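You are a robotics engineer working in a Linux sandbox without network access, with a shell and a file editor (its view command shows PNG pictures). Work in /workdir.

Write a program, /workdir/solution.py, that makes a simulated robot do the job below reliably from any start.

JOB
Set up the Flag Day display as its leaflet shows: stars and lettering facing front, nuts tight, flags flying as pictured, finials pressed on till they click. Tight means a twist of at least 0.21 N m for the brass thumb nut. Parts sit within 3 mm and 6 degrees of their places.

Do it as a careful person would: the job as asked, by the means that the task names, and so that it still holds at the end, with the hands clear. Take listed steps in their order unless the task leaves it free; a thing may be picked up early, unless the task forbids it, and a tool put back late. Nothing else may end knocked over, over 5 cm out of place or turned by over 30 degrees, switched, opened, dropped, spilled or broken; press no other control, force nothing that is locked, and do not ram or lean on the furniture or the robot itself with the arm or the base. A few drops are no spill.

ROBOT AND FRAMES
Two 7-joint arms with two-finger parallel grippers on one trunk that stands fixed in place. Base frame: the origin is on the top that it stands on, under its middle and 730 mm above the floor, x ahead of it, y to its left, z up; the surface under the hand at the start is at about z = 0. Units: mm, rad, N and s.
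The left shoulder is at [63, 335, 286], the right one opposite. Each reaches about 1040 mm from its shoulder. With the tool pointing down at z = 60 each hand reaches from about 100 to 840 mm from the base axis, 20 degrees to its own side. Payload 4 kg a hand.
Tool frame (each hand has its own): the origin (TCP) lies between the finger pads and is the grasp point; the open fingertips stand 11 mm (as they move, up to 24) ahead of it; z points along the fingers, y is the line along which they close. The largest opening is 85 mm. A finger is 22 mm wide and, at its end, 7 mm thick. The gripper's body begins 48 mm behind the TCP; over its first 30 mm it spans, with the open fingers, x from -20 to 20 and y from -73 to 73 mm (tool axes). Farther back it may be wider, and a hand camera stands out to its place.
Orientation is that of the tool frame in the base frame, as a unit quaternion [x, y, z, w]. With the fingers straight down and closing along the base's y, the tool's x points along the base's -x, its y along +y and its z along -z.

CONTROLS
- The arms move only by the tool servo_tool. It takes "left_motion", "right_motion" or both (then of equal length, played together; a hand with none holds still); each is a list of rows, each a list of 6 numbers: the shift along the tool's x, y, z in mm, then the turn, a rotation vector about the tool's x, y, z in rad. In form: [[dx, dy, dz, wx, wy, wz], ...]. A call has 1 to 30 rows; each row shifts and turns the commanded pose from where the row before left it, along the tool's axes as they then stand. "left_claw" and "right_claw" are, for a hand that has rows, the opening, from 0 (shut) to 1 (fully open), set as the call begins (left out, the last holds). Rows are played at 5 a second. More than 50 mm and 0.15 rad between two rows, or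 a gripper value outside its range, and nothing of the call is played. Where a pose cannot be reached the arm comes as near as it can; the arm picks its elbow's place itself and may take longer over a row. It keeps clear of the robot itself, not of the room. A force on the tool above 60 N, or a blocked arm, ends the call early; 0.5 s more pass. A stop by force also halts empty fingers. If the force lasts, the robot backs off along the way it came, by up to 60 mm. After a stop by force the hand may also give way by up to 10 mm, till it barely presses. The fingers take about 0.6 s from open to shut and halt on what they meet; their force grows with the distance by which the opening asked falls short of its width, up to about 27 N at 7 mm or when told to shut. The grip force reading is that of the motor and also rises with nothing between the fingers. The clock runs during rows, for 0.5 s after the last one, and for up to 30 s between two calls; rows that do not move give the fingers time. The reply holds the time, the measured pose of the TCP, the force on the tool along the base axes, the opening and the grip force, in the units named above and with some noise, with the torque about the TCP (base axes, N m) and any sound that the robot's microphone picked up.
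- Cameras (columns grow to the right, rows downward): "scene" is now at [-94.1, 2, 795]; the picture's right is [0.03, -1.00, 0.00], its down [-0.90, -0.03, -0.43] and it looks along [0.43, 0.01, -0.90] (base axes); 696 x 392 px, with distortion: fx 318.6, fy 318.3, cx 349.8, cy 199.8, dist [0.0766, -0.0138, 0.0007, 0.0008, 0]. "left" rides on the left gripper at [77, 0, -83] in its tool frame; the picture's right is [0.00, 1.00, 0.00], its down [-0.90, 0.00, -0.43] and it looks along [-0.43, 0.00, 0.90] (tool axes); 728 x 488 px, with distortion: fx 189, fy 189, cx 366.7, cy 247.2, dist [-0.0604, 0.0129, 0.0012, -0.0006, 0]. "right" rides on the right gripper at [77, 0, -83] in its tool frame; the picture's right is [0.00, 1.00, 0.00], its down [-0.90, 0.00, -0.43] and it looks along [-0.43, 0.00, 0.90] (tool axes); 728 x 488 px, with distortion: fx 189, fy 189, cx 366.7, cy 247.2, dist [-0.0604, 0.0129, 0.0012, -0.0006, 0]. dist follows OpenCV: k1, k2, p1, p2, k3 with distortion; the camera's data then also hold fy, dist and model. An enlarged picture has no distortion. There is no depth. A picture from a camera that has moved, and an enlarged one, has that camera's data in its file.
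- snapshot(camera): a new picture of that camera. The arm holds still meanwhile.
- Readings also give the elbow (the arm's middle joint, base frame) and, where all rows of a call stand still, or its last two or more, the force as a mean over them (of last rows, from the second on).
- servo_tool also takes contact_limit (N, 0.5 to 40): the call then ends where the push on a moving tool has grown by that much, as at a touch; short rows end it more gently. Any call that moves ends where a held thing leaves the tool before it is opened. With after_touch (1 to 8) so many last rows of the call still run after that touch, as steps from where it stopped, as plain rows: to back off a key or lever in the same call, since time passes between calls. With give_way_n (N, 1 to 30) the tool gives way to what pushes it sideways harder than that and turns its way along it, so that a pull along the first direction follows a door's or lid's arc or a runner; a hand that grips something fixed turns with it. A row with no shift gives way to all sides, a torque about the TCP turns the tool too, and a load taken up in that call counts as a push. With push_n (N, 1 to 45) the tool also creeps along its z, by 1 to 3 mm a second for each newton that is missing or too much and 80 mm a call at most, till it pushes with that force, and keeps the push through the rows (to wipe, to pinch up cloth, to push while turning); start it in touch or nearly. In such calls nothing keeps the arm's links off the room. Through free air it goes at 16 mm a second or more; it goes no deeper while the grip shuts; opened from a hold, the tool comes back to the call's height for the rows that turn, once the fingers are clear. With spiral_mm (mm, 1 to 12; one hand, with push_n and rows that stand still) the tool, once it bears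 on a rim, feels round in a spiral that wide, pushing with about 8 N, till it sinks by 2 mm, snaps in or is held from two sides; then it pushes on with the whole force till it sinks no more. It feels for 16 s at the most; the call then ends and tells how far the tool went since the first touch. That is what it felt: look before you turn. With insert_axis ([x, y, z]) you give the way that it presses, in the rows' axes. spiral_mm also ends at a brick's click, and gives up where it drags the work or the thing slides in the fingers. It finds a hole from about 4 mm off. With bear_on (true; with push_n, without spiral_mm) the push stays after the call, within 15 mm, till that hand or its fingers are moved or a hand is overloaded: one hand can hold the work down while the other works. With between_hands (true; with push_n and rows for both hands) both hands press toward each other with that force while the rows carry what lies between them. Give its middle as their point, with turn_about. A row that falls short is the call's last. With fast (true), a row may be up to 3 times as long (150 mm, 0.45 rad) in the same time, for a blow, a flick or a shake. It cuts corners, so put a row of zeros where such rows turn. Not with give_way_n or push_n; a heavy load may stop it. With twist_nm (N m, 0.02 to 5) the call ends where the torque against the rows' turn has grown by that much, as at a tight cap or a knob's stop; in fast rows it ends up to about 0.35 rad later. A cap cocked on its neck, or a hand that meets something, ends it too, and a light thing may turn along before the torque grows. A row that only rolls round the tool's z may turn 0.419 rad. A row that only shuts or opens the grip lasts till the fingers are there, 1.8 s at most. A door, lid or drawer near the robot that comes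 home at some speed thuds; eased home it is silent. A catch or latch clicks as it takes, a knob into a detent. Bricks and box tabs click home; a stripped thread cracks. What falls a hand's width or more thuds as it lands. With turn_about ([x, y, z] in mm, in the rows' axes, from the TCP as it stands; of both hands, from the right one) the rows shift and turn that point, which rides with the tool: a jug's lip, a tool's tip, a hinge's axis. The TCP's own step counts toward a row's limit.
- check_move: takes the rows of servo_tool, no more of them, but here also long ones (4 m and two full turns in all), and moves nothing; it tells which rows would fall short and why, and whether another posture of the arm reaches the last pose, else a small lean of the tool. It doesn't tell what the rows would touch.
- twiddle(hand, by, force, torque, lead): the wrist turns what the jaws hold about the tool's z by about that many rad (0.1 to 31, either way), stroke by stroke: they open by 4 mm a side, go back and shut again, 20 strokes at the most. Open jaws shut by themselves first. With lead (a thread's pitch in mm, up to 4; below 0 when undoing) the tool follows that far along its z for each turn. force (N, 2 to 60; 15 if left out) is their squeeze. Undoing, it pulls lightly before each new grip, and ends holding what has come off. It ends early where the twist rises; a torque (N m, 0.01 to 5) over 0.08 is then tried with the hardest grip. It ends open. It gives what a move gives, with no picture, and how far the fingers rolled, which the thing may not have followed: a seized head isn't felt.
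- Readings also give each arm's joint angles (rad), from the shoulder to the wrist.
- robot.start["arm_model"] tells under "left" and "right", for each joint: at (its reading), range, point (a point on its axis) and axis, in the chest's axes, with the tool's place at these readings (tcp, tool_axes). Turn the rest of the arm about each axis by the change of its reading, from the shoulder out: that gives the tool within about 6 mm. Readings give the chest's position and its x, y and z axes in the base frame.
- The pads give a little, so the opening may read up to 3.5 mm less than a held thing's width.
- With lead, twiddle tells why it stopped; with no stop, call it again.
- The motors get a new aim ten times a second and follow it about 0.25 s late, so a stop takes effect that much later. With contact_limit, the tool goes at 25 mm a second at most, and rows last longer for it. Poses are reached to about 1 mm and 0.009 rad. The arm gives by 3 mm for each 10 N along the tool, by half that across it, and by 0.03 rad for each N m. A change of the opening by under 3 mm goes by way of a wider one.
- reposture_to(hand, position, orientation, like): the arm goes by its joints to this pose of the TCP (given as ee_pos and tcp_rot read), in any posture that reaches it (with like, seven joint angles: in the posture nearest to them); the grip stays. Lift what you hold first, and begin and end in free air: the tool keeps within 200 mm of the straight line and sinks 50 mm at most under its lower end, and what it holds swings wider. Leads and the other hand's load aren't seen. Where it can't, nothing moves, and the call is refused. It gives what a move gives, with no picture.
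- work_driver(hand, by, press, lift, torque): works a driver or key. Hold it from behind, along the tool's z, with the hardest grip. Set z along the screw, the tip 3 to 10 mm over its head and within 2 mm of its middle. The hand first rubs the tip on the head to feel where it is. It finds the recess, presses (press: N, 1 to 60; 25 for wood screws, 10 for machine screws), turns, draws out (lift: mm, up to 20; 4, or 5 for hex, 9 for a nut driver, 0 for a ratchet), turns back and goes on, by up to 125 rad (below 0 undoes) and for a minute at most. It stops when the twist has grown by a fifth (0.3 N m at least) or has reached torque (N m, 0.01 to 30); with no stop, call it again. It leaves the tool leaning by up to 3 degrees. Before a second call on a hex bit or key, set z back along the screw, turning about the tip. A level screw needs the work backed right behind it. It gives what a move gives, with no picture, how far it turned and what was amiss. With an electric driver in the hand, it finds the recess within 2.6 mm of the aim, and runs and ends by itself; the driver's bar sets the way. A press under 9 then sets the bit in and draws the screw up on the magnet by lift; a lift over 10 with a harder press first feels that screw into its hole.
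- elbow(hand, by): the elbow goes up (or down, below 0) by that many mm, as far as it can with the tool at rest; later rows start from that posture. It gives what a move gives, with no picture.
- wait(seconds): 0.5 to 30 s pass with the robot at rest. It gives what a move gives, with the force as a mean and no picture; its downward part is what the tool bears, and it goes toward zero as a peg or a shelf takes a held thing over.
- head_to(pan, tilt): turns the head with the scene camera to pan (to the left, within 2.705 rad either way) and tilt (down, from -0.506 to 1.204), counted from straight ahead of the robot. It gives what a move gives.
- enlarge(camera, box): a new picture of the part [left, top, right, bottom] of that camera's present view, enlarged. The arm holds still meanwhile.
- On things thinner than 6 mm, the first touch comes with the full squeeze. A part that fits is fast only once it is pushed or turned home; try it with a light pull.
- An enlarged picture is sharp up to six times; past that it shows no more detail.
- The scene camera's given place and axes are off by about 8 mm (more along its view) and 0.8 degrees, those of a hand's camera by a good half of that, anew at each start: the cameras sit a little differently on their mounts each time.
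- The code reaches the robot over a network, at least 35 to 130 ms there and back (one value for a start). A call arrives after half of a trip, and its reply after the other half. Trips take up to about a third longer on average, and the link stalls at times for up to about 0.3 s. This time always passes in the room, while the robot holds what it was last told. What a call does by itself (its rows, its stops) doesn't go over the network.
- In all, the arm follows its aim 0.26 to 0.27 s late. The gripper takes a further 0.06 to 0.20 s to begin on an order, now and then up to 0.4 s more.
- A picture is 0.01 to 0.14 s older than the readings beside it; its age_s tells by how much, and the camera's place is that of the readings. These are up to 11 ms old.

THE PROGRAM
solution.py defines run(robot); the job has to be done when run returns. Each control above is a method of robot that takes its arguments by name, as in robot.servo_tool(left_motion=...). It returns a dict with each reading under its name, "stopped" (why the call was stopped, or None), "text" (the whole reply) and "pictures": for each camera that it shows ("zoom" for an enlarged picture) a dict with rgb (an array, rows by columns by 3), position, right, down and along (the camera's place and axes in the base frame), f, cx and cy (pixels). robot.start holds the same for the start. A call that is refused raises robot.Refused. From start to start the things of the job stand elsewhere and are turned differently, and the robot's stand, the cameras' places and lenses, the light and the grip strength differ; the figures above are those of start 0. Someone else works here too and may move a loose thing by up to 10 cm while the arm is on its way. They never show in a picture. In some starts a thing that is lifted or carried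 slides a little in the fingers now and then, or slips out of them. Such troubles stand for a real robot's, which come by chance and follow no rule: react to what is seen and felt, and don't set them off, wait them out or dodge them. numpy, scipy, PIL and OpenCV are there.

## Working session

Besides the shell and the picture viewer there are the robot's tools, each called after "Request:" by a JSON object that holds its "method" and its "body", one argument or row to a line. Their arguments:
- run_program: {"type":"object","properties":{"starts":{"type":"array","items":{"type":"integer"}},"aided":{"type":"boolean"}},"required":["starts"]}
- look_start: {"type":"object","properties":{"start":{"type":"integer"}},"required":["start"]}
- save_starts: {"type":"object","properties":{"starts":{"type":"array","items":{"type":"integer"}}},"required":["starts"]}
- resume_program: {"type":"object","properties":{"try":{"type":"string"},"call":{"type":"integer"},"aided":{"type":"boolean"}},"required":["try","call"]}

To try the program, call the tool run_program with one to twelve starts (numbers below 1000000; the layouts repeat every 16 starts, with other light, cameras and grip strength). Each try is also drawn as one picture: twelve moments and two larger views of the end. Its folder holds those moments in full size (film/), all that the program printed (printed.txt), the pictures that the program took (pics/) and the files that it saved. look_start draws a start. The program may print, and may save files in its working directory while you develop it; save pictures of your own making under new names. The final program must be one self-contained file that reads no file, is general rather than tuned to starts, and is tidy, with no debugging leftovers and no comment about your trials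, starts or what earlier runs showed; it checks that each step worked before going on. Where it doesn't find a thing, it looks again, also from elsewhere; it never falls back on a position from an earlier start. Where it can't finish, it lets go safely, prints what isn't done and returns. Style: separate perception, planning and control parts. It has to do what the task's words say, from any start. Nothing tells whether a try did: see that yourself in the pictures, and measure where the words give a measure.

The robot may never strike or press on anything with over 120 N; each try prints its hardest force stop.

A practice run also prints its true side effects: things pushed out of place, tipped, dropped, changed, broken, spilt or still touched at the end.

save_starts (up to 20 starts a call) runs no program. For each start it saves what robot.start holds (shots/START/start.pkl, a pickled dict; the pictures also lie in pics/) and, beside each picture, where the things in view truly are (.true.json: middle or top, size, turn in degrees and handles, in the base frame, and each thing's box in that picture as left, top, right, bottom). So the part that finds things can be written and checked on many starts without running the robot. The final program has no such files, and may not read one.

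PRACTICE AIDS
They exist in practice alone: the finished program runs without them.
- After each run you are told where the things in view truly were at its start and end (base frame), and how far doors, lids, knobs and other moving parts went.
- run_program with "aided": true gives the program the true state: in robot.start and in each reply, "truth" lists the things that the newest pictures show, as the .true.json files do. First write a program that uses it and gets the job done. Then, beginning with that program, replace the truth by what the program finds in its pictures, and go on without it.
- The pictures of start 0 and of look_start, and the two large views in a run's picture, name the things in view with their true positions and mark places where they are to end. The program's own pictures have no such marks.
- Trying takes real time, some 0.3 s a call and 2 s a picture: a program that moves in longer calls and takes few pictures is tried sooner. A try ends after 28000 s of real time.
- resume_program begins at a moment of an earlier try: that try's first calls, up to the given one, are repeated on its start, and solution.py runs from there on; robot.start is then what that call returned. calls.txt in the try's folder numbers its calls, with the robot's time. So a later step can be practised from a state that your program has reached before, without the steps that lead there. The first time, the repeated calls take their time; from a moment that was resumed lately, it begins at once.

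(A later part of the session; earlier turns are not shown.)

```bash
cd /workdir; sed -n 401,780p src/e_job.py
```

```text
        doubted = False
        for _ in range(5):
            reach = plan_hover(self.hand.arm, self.step, inverse(self.hand.in_hand), self.place.obstacles(), tried)
            self.like, self.way_out = inverse(self.step.goal()) @ reach.part, self.step.way_out()
            self.place.travel(reach.hover, reach.posture)
            moved = self.measure_grip()
            if self.taken_at is not None and self.shape in FLAGS.values() and moved < 4:
                self.source.pose = self.taken_at @ self.hand.in_hand
            self.taken_at = None
            if moved > 7:
                continue
            if self.measure_base() or doubted:
                return
            self.place.refind_display()
            doubted = True
        raise Setback(f"the {self.step.name} cannot be brought over its seat")

    # ---- Seating ----

    def enter(self, stance, depth, rounds=(2, 8, 14)):
        """Feels the held part, in that pose relative to its seat, into the seat's mouth and that much deeper.
        rounds tells how many spots are tried from one measuring to the next."""
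        hand, mouth = self.hand, self.step.entry

        def tool_at(height):
            return self.tool_for(stance @ shift(*search.aim, height))

        for number, pecks in enumerate(rounds):
            if number:
                hand.move_by(18 * self.way_out)
                self.measure_grip(0.4)
                self.measure_base()
            search = HoleSearch()
            hand.feel_towards(tool_at(mouth + 3), 4.0)
            for peck in range(pecks):
                top = tool_at((inverse(stance) @ self.offset())[2, 3] + 1.5 * (peck > 0))
                rows = rows_between(hand.aim, top, 3.0) + [STILL] + rows_between(top, tool_at(mouth - depth - 2.5), 0.8)
                hand.play(rows[:29] + [STILL], contact_limit=3.0)
                *spot, height = (inverse(stance) @ self.offset())[:3, 3]
                trace("enter", search.aim, inverse(stance) @ self.offset())
                if not hand.holds(self.step.width):
                    raise Setback(f"the {self.step.name} slipped out of the fingers")
                if height < mouth - depth:
                    hand.in_hand = hand.in_hand @ shift(*-(spot + search.aim) / 2)
                    return
                search.missed_at(np.array(spot))
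            if abs(mouth - height) > 0.9:
                hand.in_hand = hand.in_hand @ shift(z=mouth - height)
        raise Setback(f"the {self.step.name} does not go in")

    def touch_off(self):
        """Touches the top of the stud beside the nut's bore, which tells how far the nut stands out of the fingers."""
        hand, mouth, beside = self.hand, self.step.entry, frame(4 * self.hand.tool[:3, 1])
        hand.feel_towards(beside @ self.tool_for(shift(z=mouth + 4)), 3.0)
        if not hand.press_towards(beside @ self.tool_for(shift(z=mouth - 6)), 2.5):
            raise Setback(f"the stud for the {self.step.name} is not felt")
        trace("touch off", self.offset())
        hand.in_hand = hand.in_hand @ shift(z=mouth - self.offset()[2, 3])
        hand.move_by(4 * self.way_out)
        self.measure_grip(0.1)

    def stir(self):
        """Moves a part that has caught on a stud's shoulder to and fro, in ever other directions, while it bears on it."""
        height, beats = self.offset()[2, 3], np.arange(1, 29)
        sways = 1.3 * np.sin(beats * np.pi / 4) * np.array([np.cos(0.13 * beats), np.sin(0.13 * beats)])
        offsets = [shift(x, y, height - min(0.4 * beat, 1.5 + 0.04 * beat)) @ turn(0.005 * np.sin(0.55 * beat) * Z)
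                   for x, y, beat in zip(*sways, beats)]
        self.hand.play(rows_through([self.hand.aim] + [self.tool_for(offset) for offset in offsets]))

    def slide_home(self):
        hand, leeway = self.hand, 9.0 if self.shape in FLAGS.values() else 2.5       # a staff may have slid in the fingers unseen
        for attempt in range(8):
            if attempt:
                self.stir()
                trace("stirred", self.offset())
            if self.offset()[2, 3] > 6:
                hand.feel_towards(self.tool_for(shift(z=3)), 6.0, 2.5)
            touched = hand.press_towards(self.tool_for(shift(z=min(self.offset()[2, 3], 0) - 6)), 4.0 + 0.7 * attempt)
            trace("home", self.offset())
            if touched and self.offset()[2, 3] < (leeway if attempt > 1 else 2.5):
                return
            if self.offset()[2, 3] < -8:
                break
        raise Setback(f"the {self.step.name} does not come home")

    def slot_in(self):
        """Sets the plaque in with its held end first, and draws that end against the end of the slot."""
        hand, end = self.hand, np.sign(inverse(self.hand.in_hand)[0, 3]) * X

        def slanted(inset, height, angle):
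            return frame((PLAQUE_HALF - inset) * end + height * Z) @ turn(angle * np.cross(Z, end)) @ frame(-PLAQUE_HALF * end)

        self.enter(slanted(6, 0, 6 * DEG), 4.0)
        for height, angle, force in ((5, 6 * DEG, 4.0), (1, 0.0, 4.0), (-3, 0.0, 6.0)):
            inset = PLAQUE_HALF - carry(inverse(self.goal()) @ hand.aim @ hand.in_hand, PLAQUE_HALF * end) @ end
            hand.feel_towards(self.tool_for(slanted(inset + 0.5, height, angle)), force, 1.0)
            touched = hand.press_towards(frame((inset + 5) * self.goal()[:3, :3] @ end) @ hand.aim, 2.5)
            trace("drawn", self.offset())
        if not touched or self.offset()[2, 3] > 6:
            raise Setback(f"the {self.step.name} does not settle in its slot")

    def press_on(self):
        """Presses the finial on till it clicks: as it is held, and if it slides in the fingers, on its point."""
        hand, clicks = self.hand, self.place.link.clicks
        for depth, force in ((5.5, 11.0), (9.0, 14.0)):
            touched = hand.press_towards(self.tool_for(shift(z=-depth)), force)
            trace("pressed", force, self.offset())
            if self.place.link.clicks > clicks:
                return
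        if self.offset()[2, 3] > 2 or not touched:
            raise Setback(f"the {self.step.name} does not go onto the staff")
        hand.set_fingers(self.step.width + 5)
        hand.load = None
        for force in (16.0, 26.0):
            tips, over = hand.aim @ shift(z=fingertip(4)), self.goal() @ shift(z=FINIAL_HEIGHT + 12)
            hand.glide(frame(over[:3, 3] - tips[:3, 3]) @ hand.aim, 10.0)
            hand.set_fingers(4.0)
            hand.press_towards(frame(-26 * self.way_out) @ hand.aim, force)
            if self.place.link.clicks > clicks:
                return hand.move_by(12 * self.way_out)
        raise Setback(f"the {self.step.name} does not click")

    def screw_down(self):
        """Turns the nut, which is held on the start of its thread, stroke by stroke till it is tight."""
        hand, width, goal, lead = self.hand, self.step.width, self.goal(), THREAD_PITCH / (2 * np.pi)
        back, forth = free_roll(hand.arm, hand.posture, hand_balls(width + 9) + (0, 0, -3, 0), self.place.obstacles())
        trace("roll", back, forth)
        if forth - back < 0.7:
            raise Setback(f"no room to turn the {self.step.name}")
        first = [self.tool_for(shift(z=THREAD_LENGTH - 0.5 - lead * roll) @ turn(-roll * Z))
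                 for roll in np.arange(0, min(forth, 3.0) + 0.01, 0.13)]
        hand.play(rows_through([hand.aim] + first))
        turned = roll = 0.13 * (len(first) - 1)
        hand.load, seated = None, False
        for _ in range(int(75 / (forth - back)) + 3):
            height = 0.0 if seated else max(THREAD_LENGTH - lead * turned, 0.0)
            start = goal @ shift(z=height) @ turn(-back * Z) @ grip_at(2.3, 0, 0, 0, width).tool
            there = hand.aim @ turn((back - roll) * Z)
            hand.play([STILL] * 2 + rolling_rows(back - roll) + rows_between(there, start, 5.0), width + 8)
            if seated:
                hand.squeeze()
                twists = []
                for _ in range(int(min(2.4, forth - back) / 0.15)):
                    hand.play(rolling_rows(0.15), 0.0)
                    twists.append(-hand.reading("torque") @ hand.tool[:3, 2])
                trace("twists", np.array(twists))
                if max(twists) > TIGHT:
                    return
                roll, seated = back + 0.15 * len(twists), False
            else:
                reply = hand.play([STILL] * 3 + rolling_rows(forth - back, min(height, lead * (forth - back))), 0.0, twist_nm=0.16)
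                roll = back + (-heading(inverse(goal @ turn(-back * Z)) @ hand.tool @ TOOL_DOWN) + 0.3) % (2 * np.pi) - 0.3
                turned, seated = turned + roll - back, bool(reply["stopped"])
                trace("stroke", turned, hand.posture, hand.reading("elbow"))
                if not hand.holds(width):
                    raise Setback(f"the {self.step.name} is not on its stud")
        raise Setback(f"the {self.step.name} does not get tight")

    def insert(self):
        if self.shape is PLAQUE:
            self.slot_in()
        elif self.shape is NUT:
            self.touch_off()
            self.enter(np.eye(4), 1.3)
            self.screw_down()
        elif self.shape is FINIAL:
            self.enter(np.eye(4), 3.0, rounds=(2, 2, 3))
            self.press_on()
        else:
            self.enter(np.eye(4), 6.0)
            self.slide_home()

    def turn_flag(self, plan, angle):
        """Turns a flag in its socket by its finial."""
        hand, finial = self.hand, plan.pick.part
        self.way_out = finial[:3, 2]
        hand.set_fingers(self.step.width + self.step.play)
        self.place.travel(plan.pick.hover, plan.pick.posture)
        hand.feel_towards(finial @ plan.grip.tool, 3.0)
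        if distance(hand.tool, finial @ plan.grip.tool) < 5:
            hand.squeeze()
        if hand.holds(self.step.width):
            hand.glide(finial @ turn(angle * Z) @ plan.grip.tool, 1.0)
        self.let_go()

    def back_out(self):
        """Draws the held part out of its seat, if it is in or near it."""
        x, y, height = self.offset()[:3, 3]
        if np.hypot(x, y) < 25 and -30 < height < self.step.entry + 15:
            self.hand.feel_towards(frame((self.step.entry + 20 - height) * self.way_out) @ self.hand.aim, 10.0)

    def seat(self):
        for attempt in range(4):
            try:
                if attempt == 2:
                    self.place.refind_display()
                self.hover(self.goal() if attempt else None)
                checkpoint(self.place, step=self.step, like=self.like)
                return self.insert()
            except Setback as setback:
                trace("setback while seating:", setback)
                if not self.hand.load or not self.hand.holds(self.step.width):
                    raise
                self.back_out()
        raise Setback(f"the {self.step.name} cannot be seated")

    def inspect(self):
        """Checks that the part sits in its place, and enters it as mounted; or else, if it is there at all, as loose."""
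        goal = self.step.goal() @ self.like
        if self.shape in FLAGS.values():
            self.step.thing = Thing(self.shape, sagged(goal, SOCKET_DEPTH / 2))
            self.room.mounted.append(self.step.thing)
            try:
                pose = self.place.sight_flag(self.step)
            finally:
                self.room.mounted.pop()
                self.step.thing = None
        elif self.shape is FINIAL:
            pose = goal
        else:
            screens = boxes_of(thing for thing in [self.room.foot] + self.room.mounted if self.shape is not PLINTH)
            view = self.place.look(around(goal, self.shape.points, 12), screens)
            fit = locate_seated(self.shape, view, goal)
            trace("inspect", self.step.name, goal, fit, show=(view, self.shape, fit.pose))
            pose = fit.pose if fit.holds(0.3) else None
        true_state(self.place, self.step)
        if pose is None:
            raise Setback(f"the {self.step.name} is not seen in its place")
        askew = (inverse(goal) @ pose)[2, 3] > 2.8 or goal[:3, 2] @ pose[:3, 2] < np.cos(4.5 * DEG)
        if askew and self.shape is not NUT and not self.step.retaken:
            trace("MISPLACED", inverse(goal) @ pose)
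            self.step.retaken = True
            self.room.loose.append(Thing(self.shape, pose, np.inf))
            raise Setback(f"the {self.step.name} sits askew")
        if self.shape in FLAGS.values():
            goal = sagged(goal, SOCKET_DEPTH / 2) @ turn(heading(inverse(goal) @ pose) * Z)
        self.step.thing = Thing(self.shape, goal)
        self.room.mounted.append(self.step.thing)

    def break_off(self):
        """After a setback: frees the hand, and returns the spot near which the part should be."""
        hand = self.hand
        if self.grip:
            self.grip.cost += 0.15      # so that another one gets its turn
        if hand.load and hand.holds(self.step.width):
            try:
                self.put_back()
            except Setback as setback:
                trace("not put back:", setback)
                hand.feel_towards(shift(z=45) @ hand.aim, 10.0)
                self.set_down()
        else:
            hand.load = None
            hand.set_fingers(max(self.step.width, hand.opening) + 5)
            hand.feel_towards(frame(40 * self.way_out) @ hand.aim, 10.0)
        return hand.tool[:3, 3] * (1, 1, 0)


class Job:
    """Goes through the leaflet's steps, and tries again after setbacks."""
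    SETBACKS = 10        # in a row

    def __init__(self, robot):
        self.place = Workplace(robot)
        self.arms = [hand.arm for hand in self.place.hands.values()]
        self.foot, self.stages = leaflet_steps()
        self.handling = None
        self.last_spot = None       # where a part was last missed

    def persist(self, action):
        for remaining in reversed(range(self.SETBACKS)):
            try:
                return action()
            except Setback as setback:
                trace("SETBACK", setback)
                if self.handling:
                    handling, self.handling = self.handling, None
                    self.last_spot = handling.break_off()
                if not remaining:
                    raise

    def do_one_of(self, steps):
        place, room, shape = self.place, self.place.room, steps[0].shape
        checkpoint(place)
        if room.missing(shape, room.things()) and (self.last_spot is not None or not room.known(shape)):
            place.look_again(shape, room.foot.pose[:3, 3] if self.last_spot is None else self.last_spot)
        self.last_spot = None
        if not room.known(shape):
            raise DeadEnd(f"no part for the {steps[0].name} is to be found")
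        things = room.known(shape)[:len(steps)]
        plan = plan_stage(self.arms, self.tolls(), steps, things, room) if things[0].face_known else None
        if plan is None:
            self.make_ready(steps[0], things[0])
            raise Setback(f"the part for the {steps[0].name} had to be moved first")
        handling = self.fetch(plan)
        handling.seat()
        handling.let_go()
        self.handling, self.last_spot = None, plan.step.goal()[:3, 3]
        handling.inspect()
        self.last_spot = None

    def fetch(self, plan):
        trace("plan", plan.step.name, plan.arm.side, plan.cost, plan.grip.tool, plan.step.goal())
        self.place.take_over(self.place.hands[plan.arm.side])
        self.handling = Handling(self.place, plan.step)
        self.handling.fetch(plan)
        return self.handling

    def make_ready(self, step, thing):
        """Moves or turns a part that cannot be seated from where it lies."""
        room = self.place.room
        plan = plan_detour(self.arms, self.tolls(), step, thing, room)
        if plan is None:
            room.loose.remove(thing)
            raise Setback(f"the part for the {step.name} cannot be got at")
        handling = self.fetch(plan)
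        handling.source, handling.taken_at = replace(plan.thing, pose=plan.step.seat, outline=None), None
        handling.put_back()
        self.handling = None
        if step.shape not in FLAGS.values():
            self.place.examine(room.loose[-1])

    def do_all(self):
        if self.foot.thing is None:
            self.persist(self.place.survey)
            self.foot.thing = self.place.room.foot
        for steps in self.stages:
            while todo := [step for step in steps if step.thing is None]:
                self.persist(lambda: self.do_one_of(todo))
        checkpoint(self.place)
        for tolerance in STRAIGHT:
            if not any([self.persist(lambda: self.straighten(finial, tolerance)) for finial in self.stages[-1]]):
                return
        raise Setback("the flags do not stay straight")

    def straighten(self, finial, tolerance):
        """Looks how the flag under that finial flies and, if need be, turns it. Returns whether it had to."""
        place, flag = self.place, finial.base
        pose = place.sight_flag(flag, finial.thing)
        if pose is None:
            raise Setback(f"the {flag.name} is not seen with its finial")
        flag.thing.pose = pose
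        finial.thing.pose, twist = finial.goal(), flag.twist()
        trace("twist", flag.name, twist / DEG)
        true_state(place, flag)
        if abs(twist) < tolerance:
            return False
        plan = plan_regrip(self.arms, self.tolls(), finial, place.room)
        place.take_over(place.hands[plan.arm.side])
        self.handling = Handling(place, finial)
        self.handling.turn_flag(plan, -twist)
        self.handling, flag.thing.pose = None, pose @ turn(-twist * Z)
        return True

    def tolls(self):
        """What it costs to bring each hand into play."""
        return {side: 0.0 if hand is self.place.hand else 0.25 if hand.calibrated else 0.5 for side, hand in self.place.hands.items()}

    def undone(self):
        return [step.name for steps in self.stages for step in steps if step.thing is None]


def run(robot):
    job = Job(robot)
    try:
        job.do_all()
    except (Setback, DeadEnd) as reason:
        trace('STOPPED', reason)
        print(f"Stopped, because {reason}. Not done: {', '.join(job.undone()) or 'the last check'}.")
    if job.place.hand and not job.place.hand.load:
        with suppress(Setback):
            job.place.park(job.place.hand)
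```

```bash
cd /workdir; sed -n 1,300p src/c_planning.py
```

```text
# ======================================================================================
# Planning
# ======================================================================================

class Setback(Exception):
    """An attempt went wrong in a way that another attempt may mend."""


class Refusal(Setback):
    """The robot refused a call, and did not move."""


class DeadEnd(Exception):
    """The job cannot be finished."""


@dataclass(eq=False)
class Thing:
    shape: Shape
    pose: np.ndarray
    certainty: float = 0.0      # the score of the best picture of it
    outline: Shape = None       # what shows of it, if that is less than its shape
    face_known: bool = True     # whether it is known which side is its front

    def way_out(self):
        """The shift that frees it: along its own z if it stands in or on something, else off the table."""
        return 40 * self.pose[:3, 2] if upright(self.pose) and self.pose[2, 3] > 2 else 14 * Z

    def middle(self):
        return carry(self.pose, self.shape.middle)

    def overlaps(self, other):
        """Whether the two are one thing, seen twice."""
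        return self is other or self.shape.colour == other.shape.colour and np.linalg.norm(self.middle() - other.middle()) < 13

    def boxes(self):
        return [box.moved(self.pose) for box in self.shape.boxes]


def boxes_of(things):
    return [box for thing in things for box in thing.boxes()]


class Arm:
    """One arm's kinematics. Postures come in arrays, one row of seven joint angles each."""
    LOWEST = np.array([-2.8, -1.2, -2.8, 0.3, -2.6, 0.2, -2.9])
    HIGHEST = np.array([2.8, 2.0, 2.8, 2.47, 2.6, 1.98, 2.9])
    SWIVELS = (0.0, -0.6, 0.6, -1.2, 1.2)

    def __init__(self, side, model, chest):
        self.side, self.zero = side, np.array(model["at"])
        self.points = carry(chest, model["point"])
        self.axes = unit(np.array(model["axis"]) @ chest[:3, :3].T)
        self.tool = chest @ from_axes(model["tcp"], model["tool_axes"])
        self.spin = np.sign(self.axes[0, 2])
        # Out of the other arm's way: the left arm turns aside, the right one, which has the wall beside it, stands up.
        self.parked = np.array([0.7 * self.spin, -0.25, 0, 1.5, 0, 1.89, 0] if side == "left" else [0, -0.45, 0, 0.75, 0, 1.3, 0])

    def forward(self, postures):
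        """The tool's poses, and the points and directions of the joints' axes."""
        motion = np.tile(np.eye(4), (len(postures), 1, 1))
        points, axes = [], []
        for point, axis, angle in zip(self.points, self.axes, (postures - self.zero).T):
            points.append(motion[:, :3, :3] @ point + motion[:, :3, 3])
            axes.append(motion[:, :3, :3] @ axis)
            step = np.tile(np.eye(4), (len(postures), 1, 1))
            step[:, :3, :3] = Rotation.from_rotvec(angle[:, None] * axis).as_matrix()
            step[:, :3, 3] = point - step[:, :3, :3] @ point
            motion = motion @ step
        return motion @ self.tool, np.stack(points, axis=1), np.stack(axes, axis=1)

    def solve(self, tools, swivel):
        """Postures that reach the poses with the third joint at swivel, and their strain (infinite if out of reach)."""
        wrists = tools[:, :3, 3] - WRIST_BACK * tools[:, :3, 2] - self.points[1]
        postures = np.tile([0.0, 0.4, 0.0, 1.6, 0.0, 1.1, 0.0], (len(tools), 1))
        postures[:, 0], postures[:, 2] = self.spin * np.arctan2(wrists[:, 1], wrists[:, 0]), swivel
        free, open_ = [0, 1, 3, 4, 5], np.arange(len(tools))
        for _ in range(18):
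            now, points, axes = self.forward(postures[open_])
            goal, pointing = tools[open_], now[:, None, :3, 2]
            miss = np.c_[(goal[:, :3, 3] - now[:, :3, 3]) / 300, goal[:, :3, 2] - now[:, :3, 2]]
            slopes = np.concatenate([np.cross(axes, now[:, None, :3, 3] - points) / 300, np.cross(axes, pointing)], axis=2)[:, free]
            step = np.linalg.solve(slopes @ slopes.transpose(0, 2, 1) + 2e-3 * np.eye(5), slopes @ miss[:, :, None])[:, :, 0]
            postures[np.ix_(open_, free)] += step / np.maximum(1, np.abs(step).max(axis=1, keepdims=True) / 0.5)
            open_ = open_[np.abs(miss).max(axis=1) > 3e-3]
            if not len(open_):
                break
        now, _, axes = self.forward(postures)
        x_now, x_goal = now[:, :3, 0], tools[:, :3, 0]
        postures[:, 6] = np.arctan2((np.cross(x_now, x_goal) * axes[:, 6]).sum(axis=1), (x_now * x_goal).sum(axis=1))
        slack = np.minimum(postures - self.LOWEST, self.HIGHEST - postures)
        strain = 0.4 * (np.clip(1 - slack / 0.3, 0, 1) ** 2).sum(axis=1) + 0.15 * np.abs(swivel)
        strain[(slack < 0).any(axis=1)] = np.inf
        strain[open_] = np.inf
        return postures, strain

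    def joints(self, postures):
        """Shoulder, elbow, wrist and flange."""
        tools, points, _ = self.forward(postures)
        return points[:, 1], points[:, 3], points[:, 5], tools[:, :3, 3] - 175 * tools[:, :3, 2]

    def link_balls(self, postures):
        shoulder, elbow, wrist, flange = self.joints(postures)
        links = ((shoulder, elbow, 7), (elbow, wrist, 6), (wrist, flange, 3))
        centres = [start + share * (end - start) for start, end, count in links for share in np.arange(1, count + 1) / count]
        return np.stack(centres[2:], axis=1), np.array([50] * 4 + [62] + [46] * 5 + [54] + [42] * 3, float)

    def boxes(self, posture):
        shoulder, elbow, wrist, flange = (point[0] for point in self.joints(posture[None]))
        tool = self.forward(posture[None])[0][0]
        return [Box.along(shoulder * (1, 1, 0), shoulder, 55), Box.along(shoulder, elbow, 58), Box.along(elbow, wrist, 52),
                Box.along(wrist, flange, 48), Box.spanning((-58, 104), (-73, 73), (-190, 24)).moved(tool)]


def crowding(centres, radii, margins, boxes):
    """For each row of balls, how far they intrude on their margins around the boxes; infinite where they would touch."""
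    cost, middles = np.zeros(len(centres)), centres.mean(axis=1)
    nearby = (np.linalg.norm(centres - middles[:, None], axis=2) + radii + margins).max(axis=1)
    for box in boxes:
        rows = np.flatnonzero((box.gaps(middles) < nearby) & np.isfinite(cost))
        gaps = box.gaps(centres[rows]) - radii
        cost[rows] += np.where(gaps.min(axis=1) < 0.3, np.inf, np.maximum(1 - (gaps / margins).min(axis=1), 0) ** 2)
    return cost


def hand_crowding(tools, bulk, boxes, extra=0.0):
    """The crowding of balls that ride with the tool: those near the fingertips need the least margin."""
    margins = np.clip(4 + 0.1 * (20 - bulk[:, 2]), 4, 30) + extra
    return crowding(carry_each(tools, bulk[:, :3]), bulk[:, 3], margins, boxes)


def arm_crowding(arm, postures, boxes):
    centres, radii = arm.link_balls(postures)
    return crowding(centres, radii, np.full(len(radii), 45.0), boxes)


def rate(arm, strokes, bulk, boxes):
    """The cost of each stroke (a few tool poses that are passed in one posture), and the posture for its last pose."""
    count, length = strokes.shape[:2]
    cost = hand_crowding(strokes.reshape(-1, 4, 4), bulk, boxes).reshape(count, length).max(axis=1)
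    best, chosen = np.full(count, np.inf), np.zeros((count, 7))
    for swivel in Arm.SWIVELS:
        rows = np.flatnonzero(np.isfinite(cost) & (best > 0.15 * abs(swivel) + 0.05))
        if len(rows):
            postures, strain = arm.solve(strokes[rows].reshape(-1, 4, 4), swivel)
            valid = np.isfinite(strain)
            strain[valid] += arm_crowding(arm, postures[valid], boxes)
            strain, postures = strain.reshape(-1, length).max(axis=1), postures.reshape(-1, length, 7)
            strain[np.ptp(postures, axis=1).max(axis=1) > 1.5] = np.inf
            better = strain < best[rows]
            best[rows[better]], chosen[rows[better]] = strain[better], postures[better, -1]
    return cost + best, chosen


# ---- Grips ----

@dataclass(eq=False)
class Grip:
    tool: np.ndarray        # the tool's pose in the part's frame
    cost: float


def grip_at(height, aside, azimuth, tilt, width, cost=0.0):
    """A grip with the fingertips at that height of the part and that far aside, across the closing line.
    It is turned by azimuth about the part's z, and tilted about the closing line."""
    tool = turn(azimuth * DEG * Z) @ shift(aside, 0, height) @ TOOL_DOWN @ turn(tilt * DEG * Y) @ shift(z=-fingertip(width))
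    return Grip(tool, cost + 0.25 * (tilt / 30) ** 2)


def corner_drop(tilt):
    """How far below the middle of a tilted fingertip its corner lies."""
    return 9.0 * abs(np.sin(tilt * DEG))


def plinth_grips():
    return [grip_at(2 + corner_drop(tilt), x, azimuth, tilt, 58, (x / 80) ** 2)
            for x, azimuth, tilt in product((-75, -60, -40, -20, 0, 20, 40, 60, 75), (0, 180), (-30, -15, 0, 15, 30))]


def arch_grips():
    return [grip_at(z, x, azimuth, tilt, 54, (x / 50) ** 2 + (z - 22) / 60)
            for x, z, azimuth, tilt in product((-25, 0, 25), (22, 36), (0, 180), (-40, -25, -12, 0, 12, 25, 40))]


def nut_grips():
    return [grip_at(3, 0, 0, 0, 28)]


def plaque_grips():
    return [grip_at(z, x, azimuth, tilt, 6, (x / 60) ** 2 + (z - 22) / 40)
            for x, z, azimuth, tilt in product((-38, -30, 30, 38), (26, 30, 34), (0, 180), range(-40, 41, 10))]


def flag_grips(shape):
    """At the top of the staff: with the fingers on both sides of the banner, or turned above it.
    The banner never points at the camera, from which it would hide the staff's lower end."""
    top = STAFF_LENGTH[shape.colour]
    astride = [grip_at(top - depth, 0, 0, tilt, 8, 0.02 * (24 - depth)) for depth, tilt in product((24, 17, 11), range(-44, 45, 11))]
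    azimuths = [angle for angle in range(0, 360, 30 if shape.colour == "red" else 90) if angle % 180]
    above = [grip_at(top - 13 + corner_drop(tilt), aside, azimuth, tilt, 8, 0.15 + 0.02 * abs(aside) + 0.1 * bool(azimuth % 90))
             for aside, azimuth, tilt in product((-4, 0, 4), azimuths, range(-44, 45, 11)) if aside * np.tan(tilt * DEG) < 2]
    return astride + above


def finial_grips():
    """A tilt above zero would bring the camera over the finial, which then hides the staff from it."""
    return [grip_at(z + corner_drop(tilt), x, 0, tilt, 16, 0.03 * abs(x) + 0.03 * (z - 3))
            for x, z, tilt in product((-6, -3, 0, 3, 6), (3, 9), (-45, -30, -15, 0))]


def turning_grips(width, spots):
    """Grips from all around, for turning a part over. spots are poses in it, with y the closing line, that the pads should cover."""
    return [Grip(spot @ turn(tilt * DEG * Y) @ shift(aside, 0, depth - fingertip(width)), 0.1 * (5 - min(depth, 11 - abs(aside))) + 0.01 * abs(aside))
            for spot, tilt, depth, aside in product(spots, range(0, 360, 45), (1.5, 3, 5), range(-9, 10, 3))]


TURNING = {NUT: (28, [shift(z=8.6)]), FINIAL: (16, [shift(z=19)]),
           PLAQUE: (PLAQUE_HEIGHT, [shift(x, 0, PLAQUE_HEIGHT / 2) @ turn(sense * 90 * DEG * X) for x, sense in product((-20, 20), (-1, 1))])}


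def likes_of(shape, pose):
    """The poses in which a thing of that shape looks and works the same."""
    count = {FINIAL: 24, NUT: 12, PLINTH: 2}.get(shape, 1)
    angles = np.linspace(0, 2 * np.pi, count, endpoint=False)
    return np.array([pose @ turn(angle * Z) for angle in angles])


@dataclass(eq=False)
class Reach:
    """A way to get at a part: its pose (one of its likes) and the posture in which the hand hovers over it."""
    part: np.ndarray
    hover: np.ndarray
    posture: np.ndarray
    cost: float


def best_reaches(arm, grips, parts, way, sight, bulk, boxes):
    """For each grip the best of the part's poses. way(tool) is the shift from there to where the hand hovers, and
    sight holds points that its camera should then see."""
    tools = [part @ grip for grip in grips for part in parts]
    strokes = np.array([[frame(share * way(tool)) @ tool for share in (0.0, 0.3, 1.0)] for tool in tools])
    cost, postures = rate(arm, strokes, bulk, boxes)
    eyes = carry_each(strokes[:, -1], np.array([CAMERA_AT]))[:, 0]
    cost += 0.03 * np.abs(postures[:, 6]) + 0.6 * np.any([box.hides(point, eyes) for box, point in product(boxes, sight)], axis=0)
    rows = np.arange(len(grips)) * len(parts) + cost.reshape(len(grips), -1).argmin(axis=1)
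    return [Reach(parts[row % len(parts)], strokes[row, -1], postures[row], cost[row]) for row in rows]


def best_viewpoint(arm, target, span, bulk, boxes, azimuth=None, across=None, side=None, asides=(0.0,)):
    """A pose, with its posture and cost, from which the hand's camera sees the target from about that far.
    azimuth is the preferred turn of the hand; across is the normal of a plane that is not to be seen edge-on;
    side is the direction from which it is best seen at a slant;
    asides tells how far to the side of the picture the target may be, in spans."""
    options = list(product(np.arange(12) * 30 * DEG, (0, -20 * DEG, 20 * DEG, -40 * DEG, 40 * DEG), (1.0, 0.8), asides))
    tools = np.array([frame(target) @ turn(yaw * Z) @ TOOL_DOWN @ turn(tilt * Y) @ shift(-55, aside * share * span, 83 - share * span)
                      for yaw, tilt, share, aside in options])
    yaw, tilt, share, _ = np.transpose(options)
    eyes = carry_each(tools, np.array([CAMERA_AT]))[:, 0]
    rows = np.arange(len(tools)) if across is None else np.flatnonzero(np.abs(unit(eyes - target) @ across) > 0.55)
    cost, postures = rate(arm, tools[rows, None], bulk + (0, 0, 0, 12), boxes)
    cost += (tilt ** 2 + 1 - share)[rows] + (0.1 * np.abs(postures[:, 6]) if azimuth is None else 1 - np.cos(yaw[rows] - azimuth))
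    if across is not None:
        cost += 0.3 * (eyes[rows, 0] > target[0])
    if side is not None:
        cost += 4 * np.abs(unit(eyes[rows] - target) @ side - 0.6)
    best = cost.argmin()
    return tools[rows[best]], postures[best], cost[best]


# ---- Routes ----

def near_upper_arm(arm, postures, tools, bulk):
    """Infinite for the postures in which something that rides with the tool comes near the arm's own upper link."""
    shoulder, elbow = (point[:, None] for point in arm.joints(postures)[:2])
    centres, link = carry_each(tools, bulk[:, :3]) - shoulder, elbow - shoulder
    shares = np.clip((centres * link).sum(axis=2) / (link * link).sum(axis=2), 0, 1)
    gaps = np.linalg.norm(centres - shares[..., None] * link, axis=2) - bulk[:, 3]
    return np.where(gaps.min(axis=1) < 75, np.inf, 0.0)


def swing_costs(arm, starts, ends, bulk, boxes, samples=32):
    """The cost of going by the joints from each start posture to its end posture."""
    postures = np.linspace(starts, ends, samples, axis=1).reshape(-1, 7)
    tools = arm.forward(postures)[0]
    cost = 2 * hand_crowding(tools, bulk + (0, 0, 0, 5), boxes, extra=22.0) + arm_crowding(arm, postures, boxes)
    cost += near_upper_arm(arm, postures, tools, bulk)
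    cost, places = cost.reshape(-1, samples), tools[:, :3, 3].reshape(-1, samples, 3)
    lean = np.arccos(np.clip(-tools[:, 2, 2], -1, 1)).reshape(-1, samples)
    line = np.linspace(places[:, 0], places[:, -1], samples, axis=1)
    astray = (places[:, :, 2].min(axis=1) < line[:, :, 2].min(axis=1) - 40) | (np.linalg.norm(places - line, axis=2).max(axis=1) > 170)
    return np.where(astray, np.inf, cost.max(axis=1) + cost.mean(axis=1) + 0.5 * np.maximum(lean - 0.8, 0).max(axis=1))


def exits(arm, tool, posture, bulk, boxes):
    """Postures out in the open that straight moves from the tool's pose lead to, and the cost of each move."""
    slants = [unit(np.array([np.cos(a), np.sin(a), 0.5])) for a in np.arange(8) * 45 * DEG]
    ways, lengths = np.array([Z, -tool[:3, 2]] + slants), np.arange(0, 301, 10.0)
    tools = np.array([frame(length * way) @ tool for way in ways for length in lengths])
```

```bash
cd /workdir; sed -n 301,590p src/c_planning.py
```

```text
    postures, strain = arm.solve(tools, posture[2])
    cost = hand_crowding(tools, bulk, boxes) + arm_crowding(arm, postures, boxes)
    cost[~np.isfinite(strain) | (np.abs(postures - posture).max(axis=1) > 1.5)] = np.inf
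    cost, postures = cost.reshape(len(ways), -1), postures.reshape(len(ways), -1, 7)
    cost[:, 0], postures[:, 0] = 0.0, posture
    cost = np.maximum.accumulate(cost, axis=1) + lengths / 1000
    stops = [0, 3, 6, 10, 14, 19, 24, 30]
    others, toll = postures[1:, stops[1:]].reshape(-1, 7), cost[1:, stops[1:]].ravel() + 0.15
    best = np.argsort(toll + swing_costs(arm, others, others, bulk, boxes, samples=1))[:3]
    postures, cost = np.vstack([postures[0, stops], others[best]]), np.append(cost[0, stops], toll[best])
    return postures[np.isfinite(cost)], cost[np.isfinite(cost)]


def plan_route(arm, start, start_posture, goal, goal_posture, bulk, boxes):
    """Straight out, across by the joints (if that is better, by way of a further posture) and straight in.
    Returns the postures between these legs."""
    def table(starts, ends):
        pairs = np.array(list(product(starts, ends)))
        return swing_costs(arm, pairs[:, 0], pairs[:, 1], bulk, boxes).reshape(len(starts), len(ends))

    outs, out_cost = exits(arm, start, start_posture, bulk, boxes)
    ins, in_cost = exits(arm, goal, goal_posture, bulk, boxes)
    direct = out_cost[:, None] + table(outs, ins) + in_cost
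    i, j = np.unravel_index(direct.argmin(), direct.shape)
    best, route = direct[i, j], [outs[i], ins[j]]
    if best > 0.9:
        random = np.random.default_rng(0)
        vias = outs[-1] + random.uniform(size=(400, 1)) * (ins[-1] - outs[-1]) + (0, -0.2, 0, 0, 0, 0, 0)
        vias += random.normal(size=vias.shape) * (0.25, 0.25, 0, 0.3, 0.2, 0.2, 0.8)
        vias = np.clip(vias, Arm.LOWEST + 0.2, Arm.HIGHEST - 0.2)
        vias = vias[swing_costs(arm, vias, vias, bulk, boxes, samples=1) < 0.2][:30]
        if len(vias):
            first, second = out_cost[:, None] + table(outs, vias), in_cost[:, None] + table(ins, vias)
            total = first.min(axis=0) + second.min(axis=0) + 0.3
            k = total.argmin()
            if total[k] < best:
                best, route = total[k], [outs[first[:, k].argmin()], vias[k], ins[second[:, k].argmin()]]
    if not np.isfinite(best):
        raise Setback(f"no clear route for the {arm.side} arm")
    return np.array(route)


# ---- The steps of the leaflet ----

HOVER = 55.0        # how high over a loose part the hand stops to look
STRAIGHT = np.array([1.75, 2.75, 3.25, 4.0, 5.0]) * DEG      # how far a banner may be turned, from one last look to the next


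@dataclass(eq=False)
class Step:
    name: str
    shape: Shape
    base: "Step"            # the step of the part that this one goes on
    seat: np.ndarray        # where the part ends, in the frame of that part
    entry: float = 0.0      # how far it slides along its z to get there
    grips: list = None
    width: float = 0.0      # of the part between the fingers
    play: float = 12.0      # by how much more the fingers open around it
    thing: Thing = None     # the part, once it is in place
    retaken: bool = False   # whether the part has sat askew once and been taken out again

    def goal(self):
        return self.base.thing.pose @ self.seat if self.base else self.seat

    def way_out(self):
        """The direction from which the part comes to its seat."""
        return self.goal()[:3, 2] if self.entry > 1 else Z

    def towards(self, home):
        """The step that only stands the part in that pose."""
        return replace(self, base=None, seat=home, entry=np.linalg.norm(Thing(self.shape, home).way_out()) - 14)

    def twist(self):
        """By how much a flag is turned about its staff, out of the plane of the display."""
        local = inverse(self.base.thing.pose) @ self.thing.pose
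        wanted = unit(np.cross(Y, local[:3, 2])) * np.sign(self.seat[0, 0])
        return np.arctan2(np.cross(wanted, local[:3, 0]) @ local[:3, 2], wanted @ local[:3, 0])


def banner_set(colour, lean):
    """The inner banners are set a little towards the back, so that a finger fits between each and the next staff."""
    return 0.0 if colour == "red" else 2 * DEG * (-1 if lean < 0 else 1)


def leaflet_steps():
    """The foot's step, and the others in the leaflet's order; the steps of one list may be taken in any order."""
    ear_top = FOOT_TOP + PLINTH_HEIGHT + EAR_HEIGHT
    foot = Step("foot", FOOT, None, None)
    plinth = Step("plinth", PLINTH, foot, shift(0, STUD_Y, FOOT_TOP), STUD_TOP - FOOT_TOP, plinth_grips(), 58)
    arch = Step("arch", ARCH, foot, shift(0, STUD_Y, ear_top - EAR_HEIGHT), STUD_TOP - ear_top + EAR_HEIGHT, arch_grips(), 54)
    nuts = [Step(f"{side} nut", NUT, foot, shift(x, STUD_Y, ear_top), STUD_TOP - ear_top, nut_grips(), 28)
            for side, x in (("left", -STUD_X), ("right", STUD_X))]
    plaque = Step("plaque", PLAQUE, foot, shift(0, SLOT_Y, FOOT_TOP - SLOT_DEPTH), SLOT_DEPTH, plaque_grips(), 6)
    flags = [Step(f"{'' if lean == 0 else 'right ' if lean > 0 else 'left '}{colour} flag", FLAGS[colour], arch,
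                  socket_mouth(lean, y) @ shift(z=-SOCKET_DEPTH) @ turn(banner_set(colour, lean) * Z), SOCKET_DEPTH,
                  flag_grips(FLAGS[colour]), 8, 14) for colour, lean, y in SOCKETS]
    finials = [Step(f"finial of the {flag.name}", FINIAL, flag, finial_seat(flag.shape.colour), FINIAL_SOCKET, finial_grips(), 16)
               for flag in reversed(flags)]
    return foot, [[plinth], [arch], nuts, [plaque], flags[:1], flags[1:3], flags[3:], finials]


class Room:
    """What is known of the table: the foot, the loose and the mounted parts, and what else is in the way."""

    def __init__(self, columns, right_limit):
        self.foot, self.leaflets, self.loose, self.mounted = None, [], [], []
        self.columns = columns              # the boxes of the arms' feet
        self.stands = {}                    # the poses of the rack and of the plaque's holder
        self.right_limit = right_limit      # the arms keep to the left of this y, for the wall's sake

    def things(self):
        return ([self.foot] if self.foot else []) + self.leaflets + self.loose + self.mounted

    def boxes(self, without=None):
        far = (-2000, 2000)
        boxes = TRUNK + self.columns + self.stand_boxes() + [Box.spanning(far, far, (-500, -2)), Box.spanning(far, (-2000, self.right_limit), far)]
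        if self.foot is None:
            return boxes + [Box.spanning((120, 900), far, (0, 200)), Box.spanning((610, 900), far, (0, 270))]
        boxes.append(Box.spanning((60, 900), (self.foot.pose[1, 3] + 520, 2000), (0, 80)))
        return boxes + boxes_of(thing for thing in self.things() if not (without and without.overlaps(thing)))

    def known(self, shape):
        """The loose things of that shape, the surest first."""
        return sorted((thing for thing in self.loose if thing.shape is shape), key=lambda thing: -thing.certainty)

    @staticmethod
    def missing(shape, things):
        """Whether the kit has more parts of that shape than these things hold."""
        return sum(thing.shape is shape for thing in things) < KIT[shape]

    def stand_boxes(self):
        return [box.moved(pose) for box, pose in self.stands.items()]

    def free_spots(self):
        """A few spots on the table with room around them, that both hands can get at."""
        spots = np.array(list(product(range(200, 500, 50), range(-250, 251, 50), [0])), float)
        room = np.min([box.gaps(spots + 90 * Z) for box in self.boxes()] + [box.gaps(spots) for box in boxes_of(self.things())], axis=0)
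        return spots[np.argsort(np.abs(spots[:, 1]) / 20 - room)[:4]]

    def detours(self, step):
        """Steps that only set the part of that step down elsewhere or turned."""
        shape = step.shape
        if shape in FLAGS.values():
            slots = [self.stands[RACK] @ rack_slot(number) for number, colour in enumerate(RACK_ORDER) if colour == shape.colour]
            taken = [thing.pose for thing in self.loose if upright(thing.pose)]
            return [step.towards(slot) for slot in slots if all(distance(slot, pose) > 20 for pose in taken)]
        if shape in TURNING:
            step = replace(step, width=TURNING[shape][0], grips=turning_grips(*TURNING[shape]))
        rests = {PLAQUE: PLAQUE.falls[:2], NUT: [LEVEL, NUT.falls[0]]}.get(shape, [LEVEL])
        return [step.towards(on_table(x, y, yaw) @ rest) for (x, y, _), rest in product(self.free_spots(), rests)
                for yaw in np.arange(0, shape.period + 1e-3 if rest is LEVEL and shape in TURNING else 6, np.pi / 2)]

    def move_foot(self, pose):
        """Takes a new measure of the foot; what is mounted on it goes along."""
        motion = pose @ inverse(self.foot.pose)
        for thing in [self.foot] + self.mounted:
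            thing.pose = motion @ thing.pose


@dataclass(eq=False)
class Plan:
    arm: Arm
    step: Step
    thing: Thing
    grip: Grip
    pick: Reach
    cost: float


def pick_reaches(arm, step, grips, thing, boxes):
    """Parts that stand in something are approached along their own z, the others along the fingers."""
    def way(tool):
        return HOVER * (unit(thing.way_out()) if np.linalg.norm(thing.way_out()) > 20 else -tool[:3, 2])

    top = carry(thing.pose, [step.shape.height * Z])
    return best_reaches(arm, grips, likes_of(step.shape, thing.pose), way, top, hand_balls(step.width + step.play), boxes)


def seat_reaches(arm, step, grips, boxes, likes=None, leeway=0.0):
    """The part hovers over the mouth of its seat, where the hand's camera should see its lower end.
    leeway is how much nearer than usual the hand may come to things."""
    way = (step.entry + 20) * step.way_out()
    likes = likes_of(step.shape, step.goal()) if likes is None else likes
    lower_end = step.goal()[:3, 3] + way + np.outer(np.linspace(0, 0.3, 4), step.shape.height * unit(way))
    return best_reaches(arm, grips, likes, lambda tool: way, lower_end, hand_balls(step.width) - (0, 0, 0, leeway), boxes)


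def plan_hover(arm, step, grip, boxes, tried=None):
    """How to hold the part over its seat; if that can be done, turned well away from the pose that was tried."""
    reach = seat_reaches(arm, step, [grip], boxes, leeway=2.0)[0]
    others = [] if tried is None else [like for like in likes_of(step.shape, step.goal()) if abs(like[:3, 0] @ tried[:3, 0]) < 0.7]
    if others and (other := seat_reaches(arm, step, [grip], boxes, others, 2.0)[0]).cost < reach.cost + 0.7:
        return other
    if not np.isfinite(reach.cost):
        raise Setback(f"the {step.name} cannot be seated as it is held")
    return reach


class HoleSearch:
    """Where to try next for a hole that should lie at (0, 0), given where it was not."""

    def __init__(self):
        self.spots = np.array(list(product(np.arange(-5, 5.01, 0.2), repeat=2)))
        far = np.linalg.norm(self.spots, axis=1)
        self.belief, self.errors = (1 + (far / 1.2) ** 2) ** -2.5, []
        self.aim = np.zeros(2)

    def missed_at(self, spot):
        self.belief *= 1 - 0.9 * np.exp(-(np.linalg.norm(self.spots - spot, axis=1) / 0.8) ** 4)
        self.errors.append(spot - self.aim)
        side = int(np.sqrt(len(self.spots)))
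        best = self.spots[cv2.GaussianBlur(self.belief.reshape(side, side), (0, 0), 2.5).argmax()]
        self.aim = best - np.clip(np.sum(self.errors, axis=0) / (len(self.errors) + 1), -1.5, 1.5)


def plan_all(arms, tolls, steps, things, room):
    """The best plan for each of the steps, which take the same kind of part, with each of the things; and their costs.
    tolls tells for each arm what it costs to bring it into play."""
    grips = steps[0].grips
    plans, least = {}, np.full((len(steps), len(things)), np.inf)
    for arm, other in zip(arms, reversed(arms)):
        parked = other.boxes(other.parked)
        picks = [pick_reaches(arm, steps[0], [grip.tool for grip in grips], thing, room.boxes(without=thing) + parked) for thing in things]
        to_pick = np.array([[tolls[arm.side] + grip.cost + pick.cost for grip, pick in zip(grips, row)] for row in picks])
        usable = np.flatnonzero(np.isfinite(to_pick).any(axis=0))
        for i, step in enumerate(steps if len(usable) else []):
            costs = to_pick[:, usable] + [seat.cost for seat in seat_reaches(arm, step, [grips[k].tool for k in usable], room.boxes() + parked)]
            for j in np.flatnonzero(costs.min(axis=1) < least[i]):
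                best, least[i, j] = usable[costs[j].argmin()], costs[j].min()
                plans[i, j] = Plan(arm, step, things[j], grips[best], picks[j][best], least[i, j])
    return plans, least


def plan_stage(arms, tolls, steps, things, room):
    """Shares out the things among the steps, and plans the first of these steps; None if none can be taken."""
    plans, costs = plan_all(arms, tolls, steps, things, room)
    chosen = [plans[pair] for pair in zip(*linear_sum_assignment(np.minimum(costs, 100))) if pair in plans]
    return min(chosen, key=lambda plan: tolls[plan.arm.side], default=None)


def plan_detour(arms, tolls, step, thing, room):
    """Plans the first of the moves that bring the thing to where it can be seated from; None if there are none."""
    moves = room.detours(step)
    stops = [Thing(step.shape, move.seat) for move in moves]
    if not moves:
        return None
    to_go = plan_all(arms, tolls, [step], stops, room)[1][0]
    plans, costs = plan_all(arms, tolls, moves, stops + [thing], room)
    for _ in range(2):
        to_go = np.minimum(to_go, (1.5 + costs[:, :-1] + to_go[:, None]).min(axis=0))
    total = costs[:, -1] + to_go
    return plans[total.argmin(), len(stops)] if np.isfinite(total.min()) else None


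def plan_regrip(arms, tolls, step, room):
    """Plans to take hold of a mounted finial, by its bulb."""
    grips = [grip_at(14, 0, 0, tilt, step.width) for tilt in range(-45, 46, 15)]
    plans = []
    for arm, other in zip(arms, reversed(arms)):
        boxes = room.boxes(without=step.thing) + other.boxes(other.parked)
        picks = pick_reaches(arm, step, [grip.tool for grip in grips], step.thing, boxes)
        plans += [Plan(arm, step, step.thing, grip, pick, grip.cost + pick.cost + tolls[arm.side]) for grip, pick in zip(grips, picks)]
    best = min(plans, key=lambda plan: plan.cost)
    if not np.isfinite(best.cost):
        raise Setback(f"no way to take hold of the {step.name}")
    return best


def free_roll(arm, posture, bulk, boxes):
    """How far the hand can roll back (below zero) and forth about its z from that posture.
    The elbow swivels along with a roll, to the side that spares the last joint."""
    ends = []
    for sense in (-1, 1):
        rolls = sense * np.arange(0, max(2.7 + sense * posture[6], 0.1), 0.1)
        tools = arm.forward(posture[None])[0][0] @ np.array([turn(roll * Z) for roll in rolls])
        one, other = (arm.solve(tools, posture[2] + side * 0.5 * rolls)[0] for side in (-1, 1))
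        postures = np.where(np.abs(one[:, 6:]) < np.abs(other[:, 6:]), one, other)
        blocked = np.flatnonzero((hand_crowding(tools, bulk, boxes) > 0.35) | (arm_crowding(arm, postures, boxes) > 0.6))
        ends.append(rolls[max(blocked[0] - 1, 0)] if len(blocked) else rolls[-1])
    return ends


def carried_bulk(shape, in_hand, opening):
    held = shape.balls.copy()
    held[:, :3] = carry(in_hand, held[:, :3])
    return np.vstack([hand_balls(opening), held])
```

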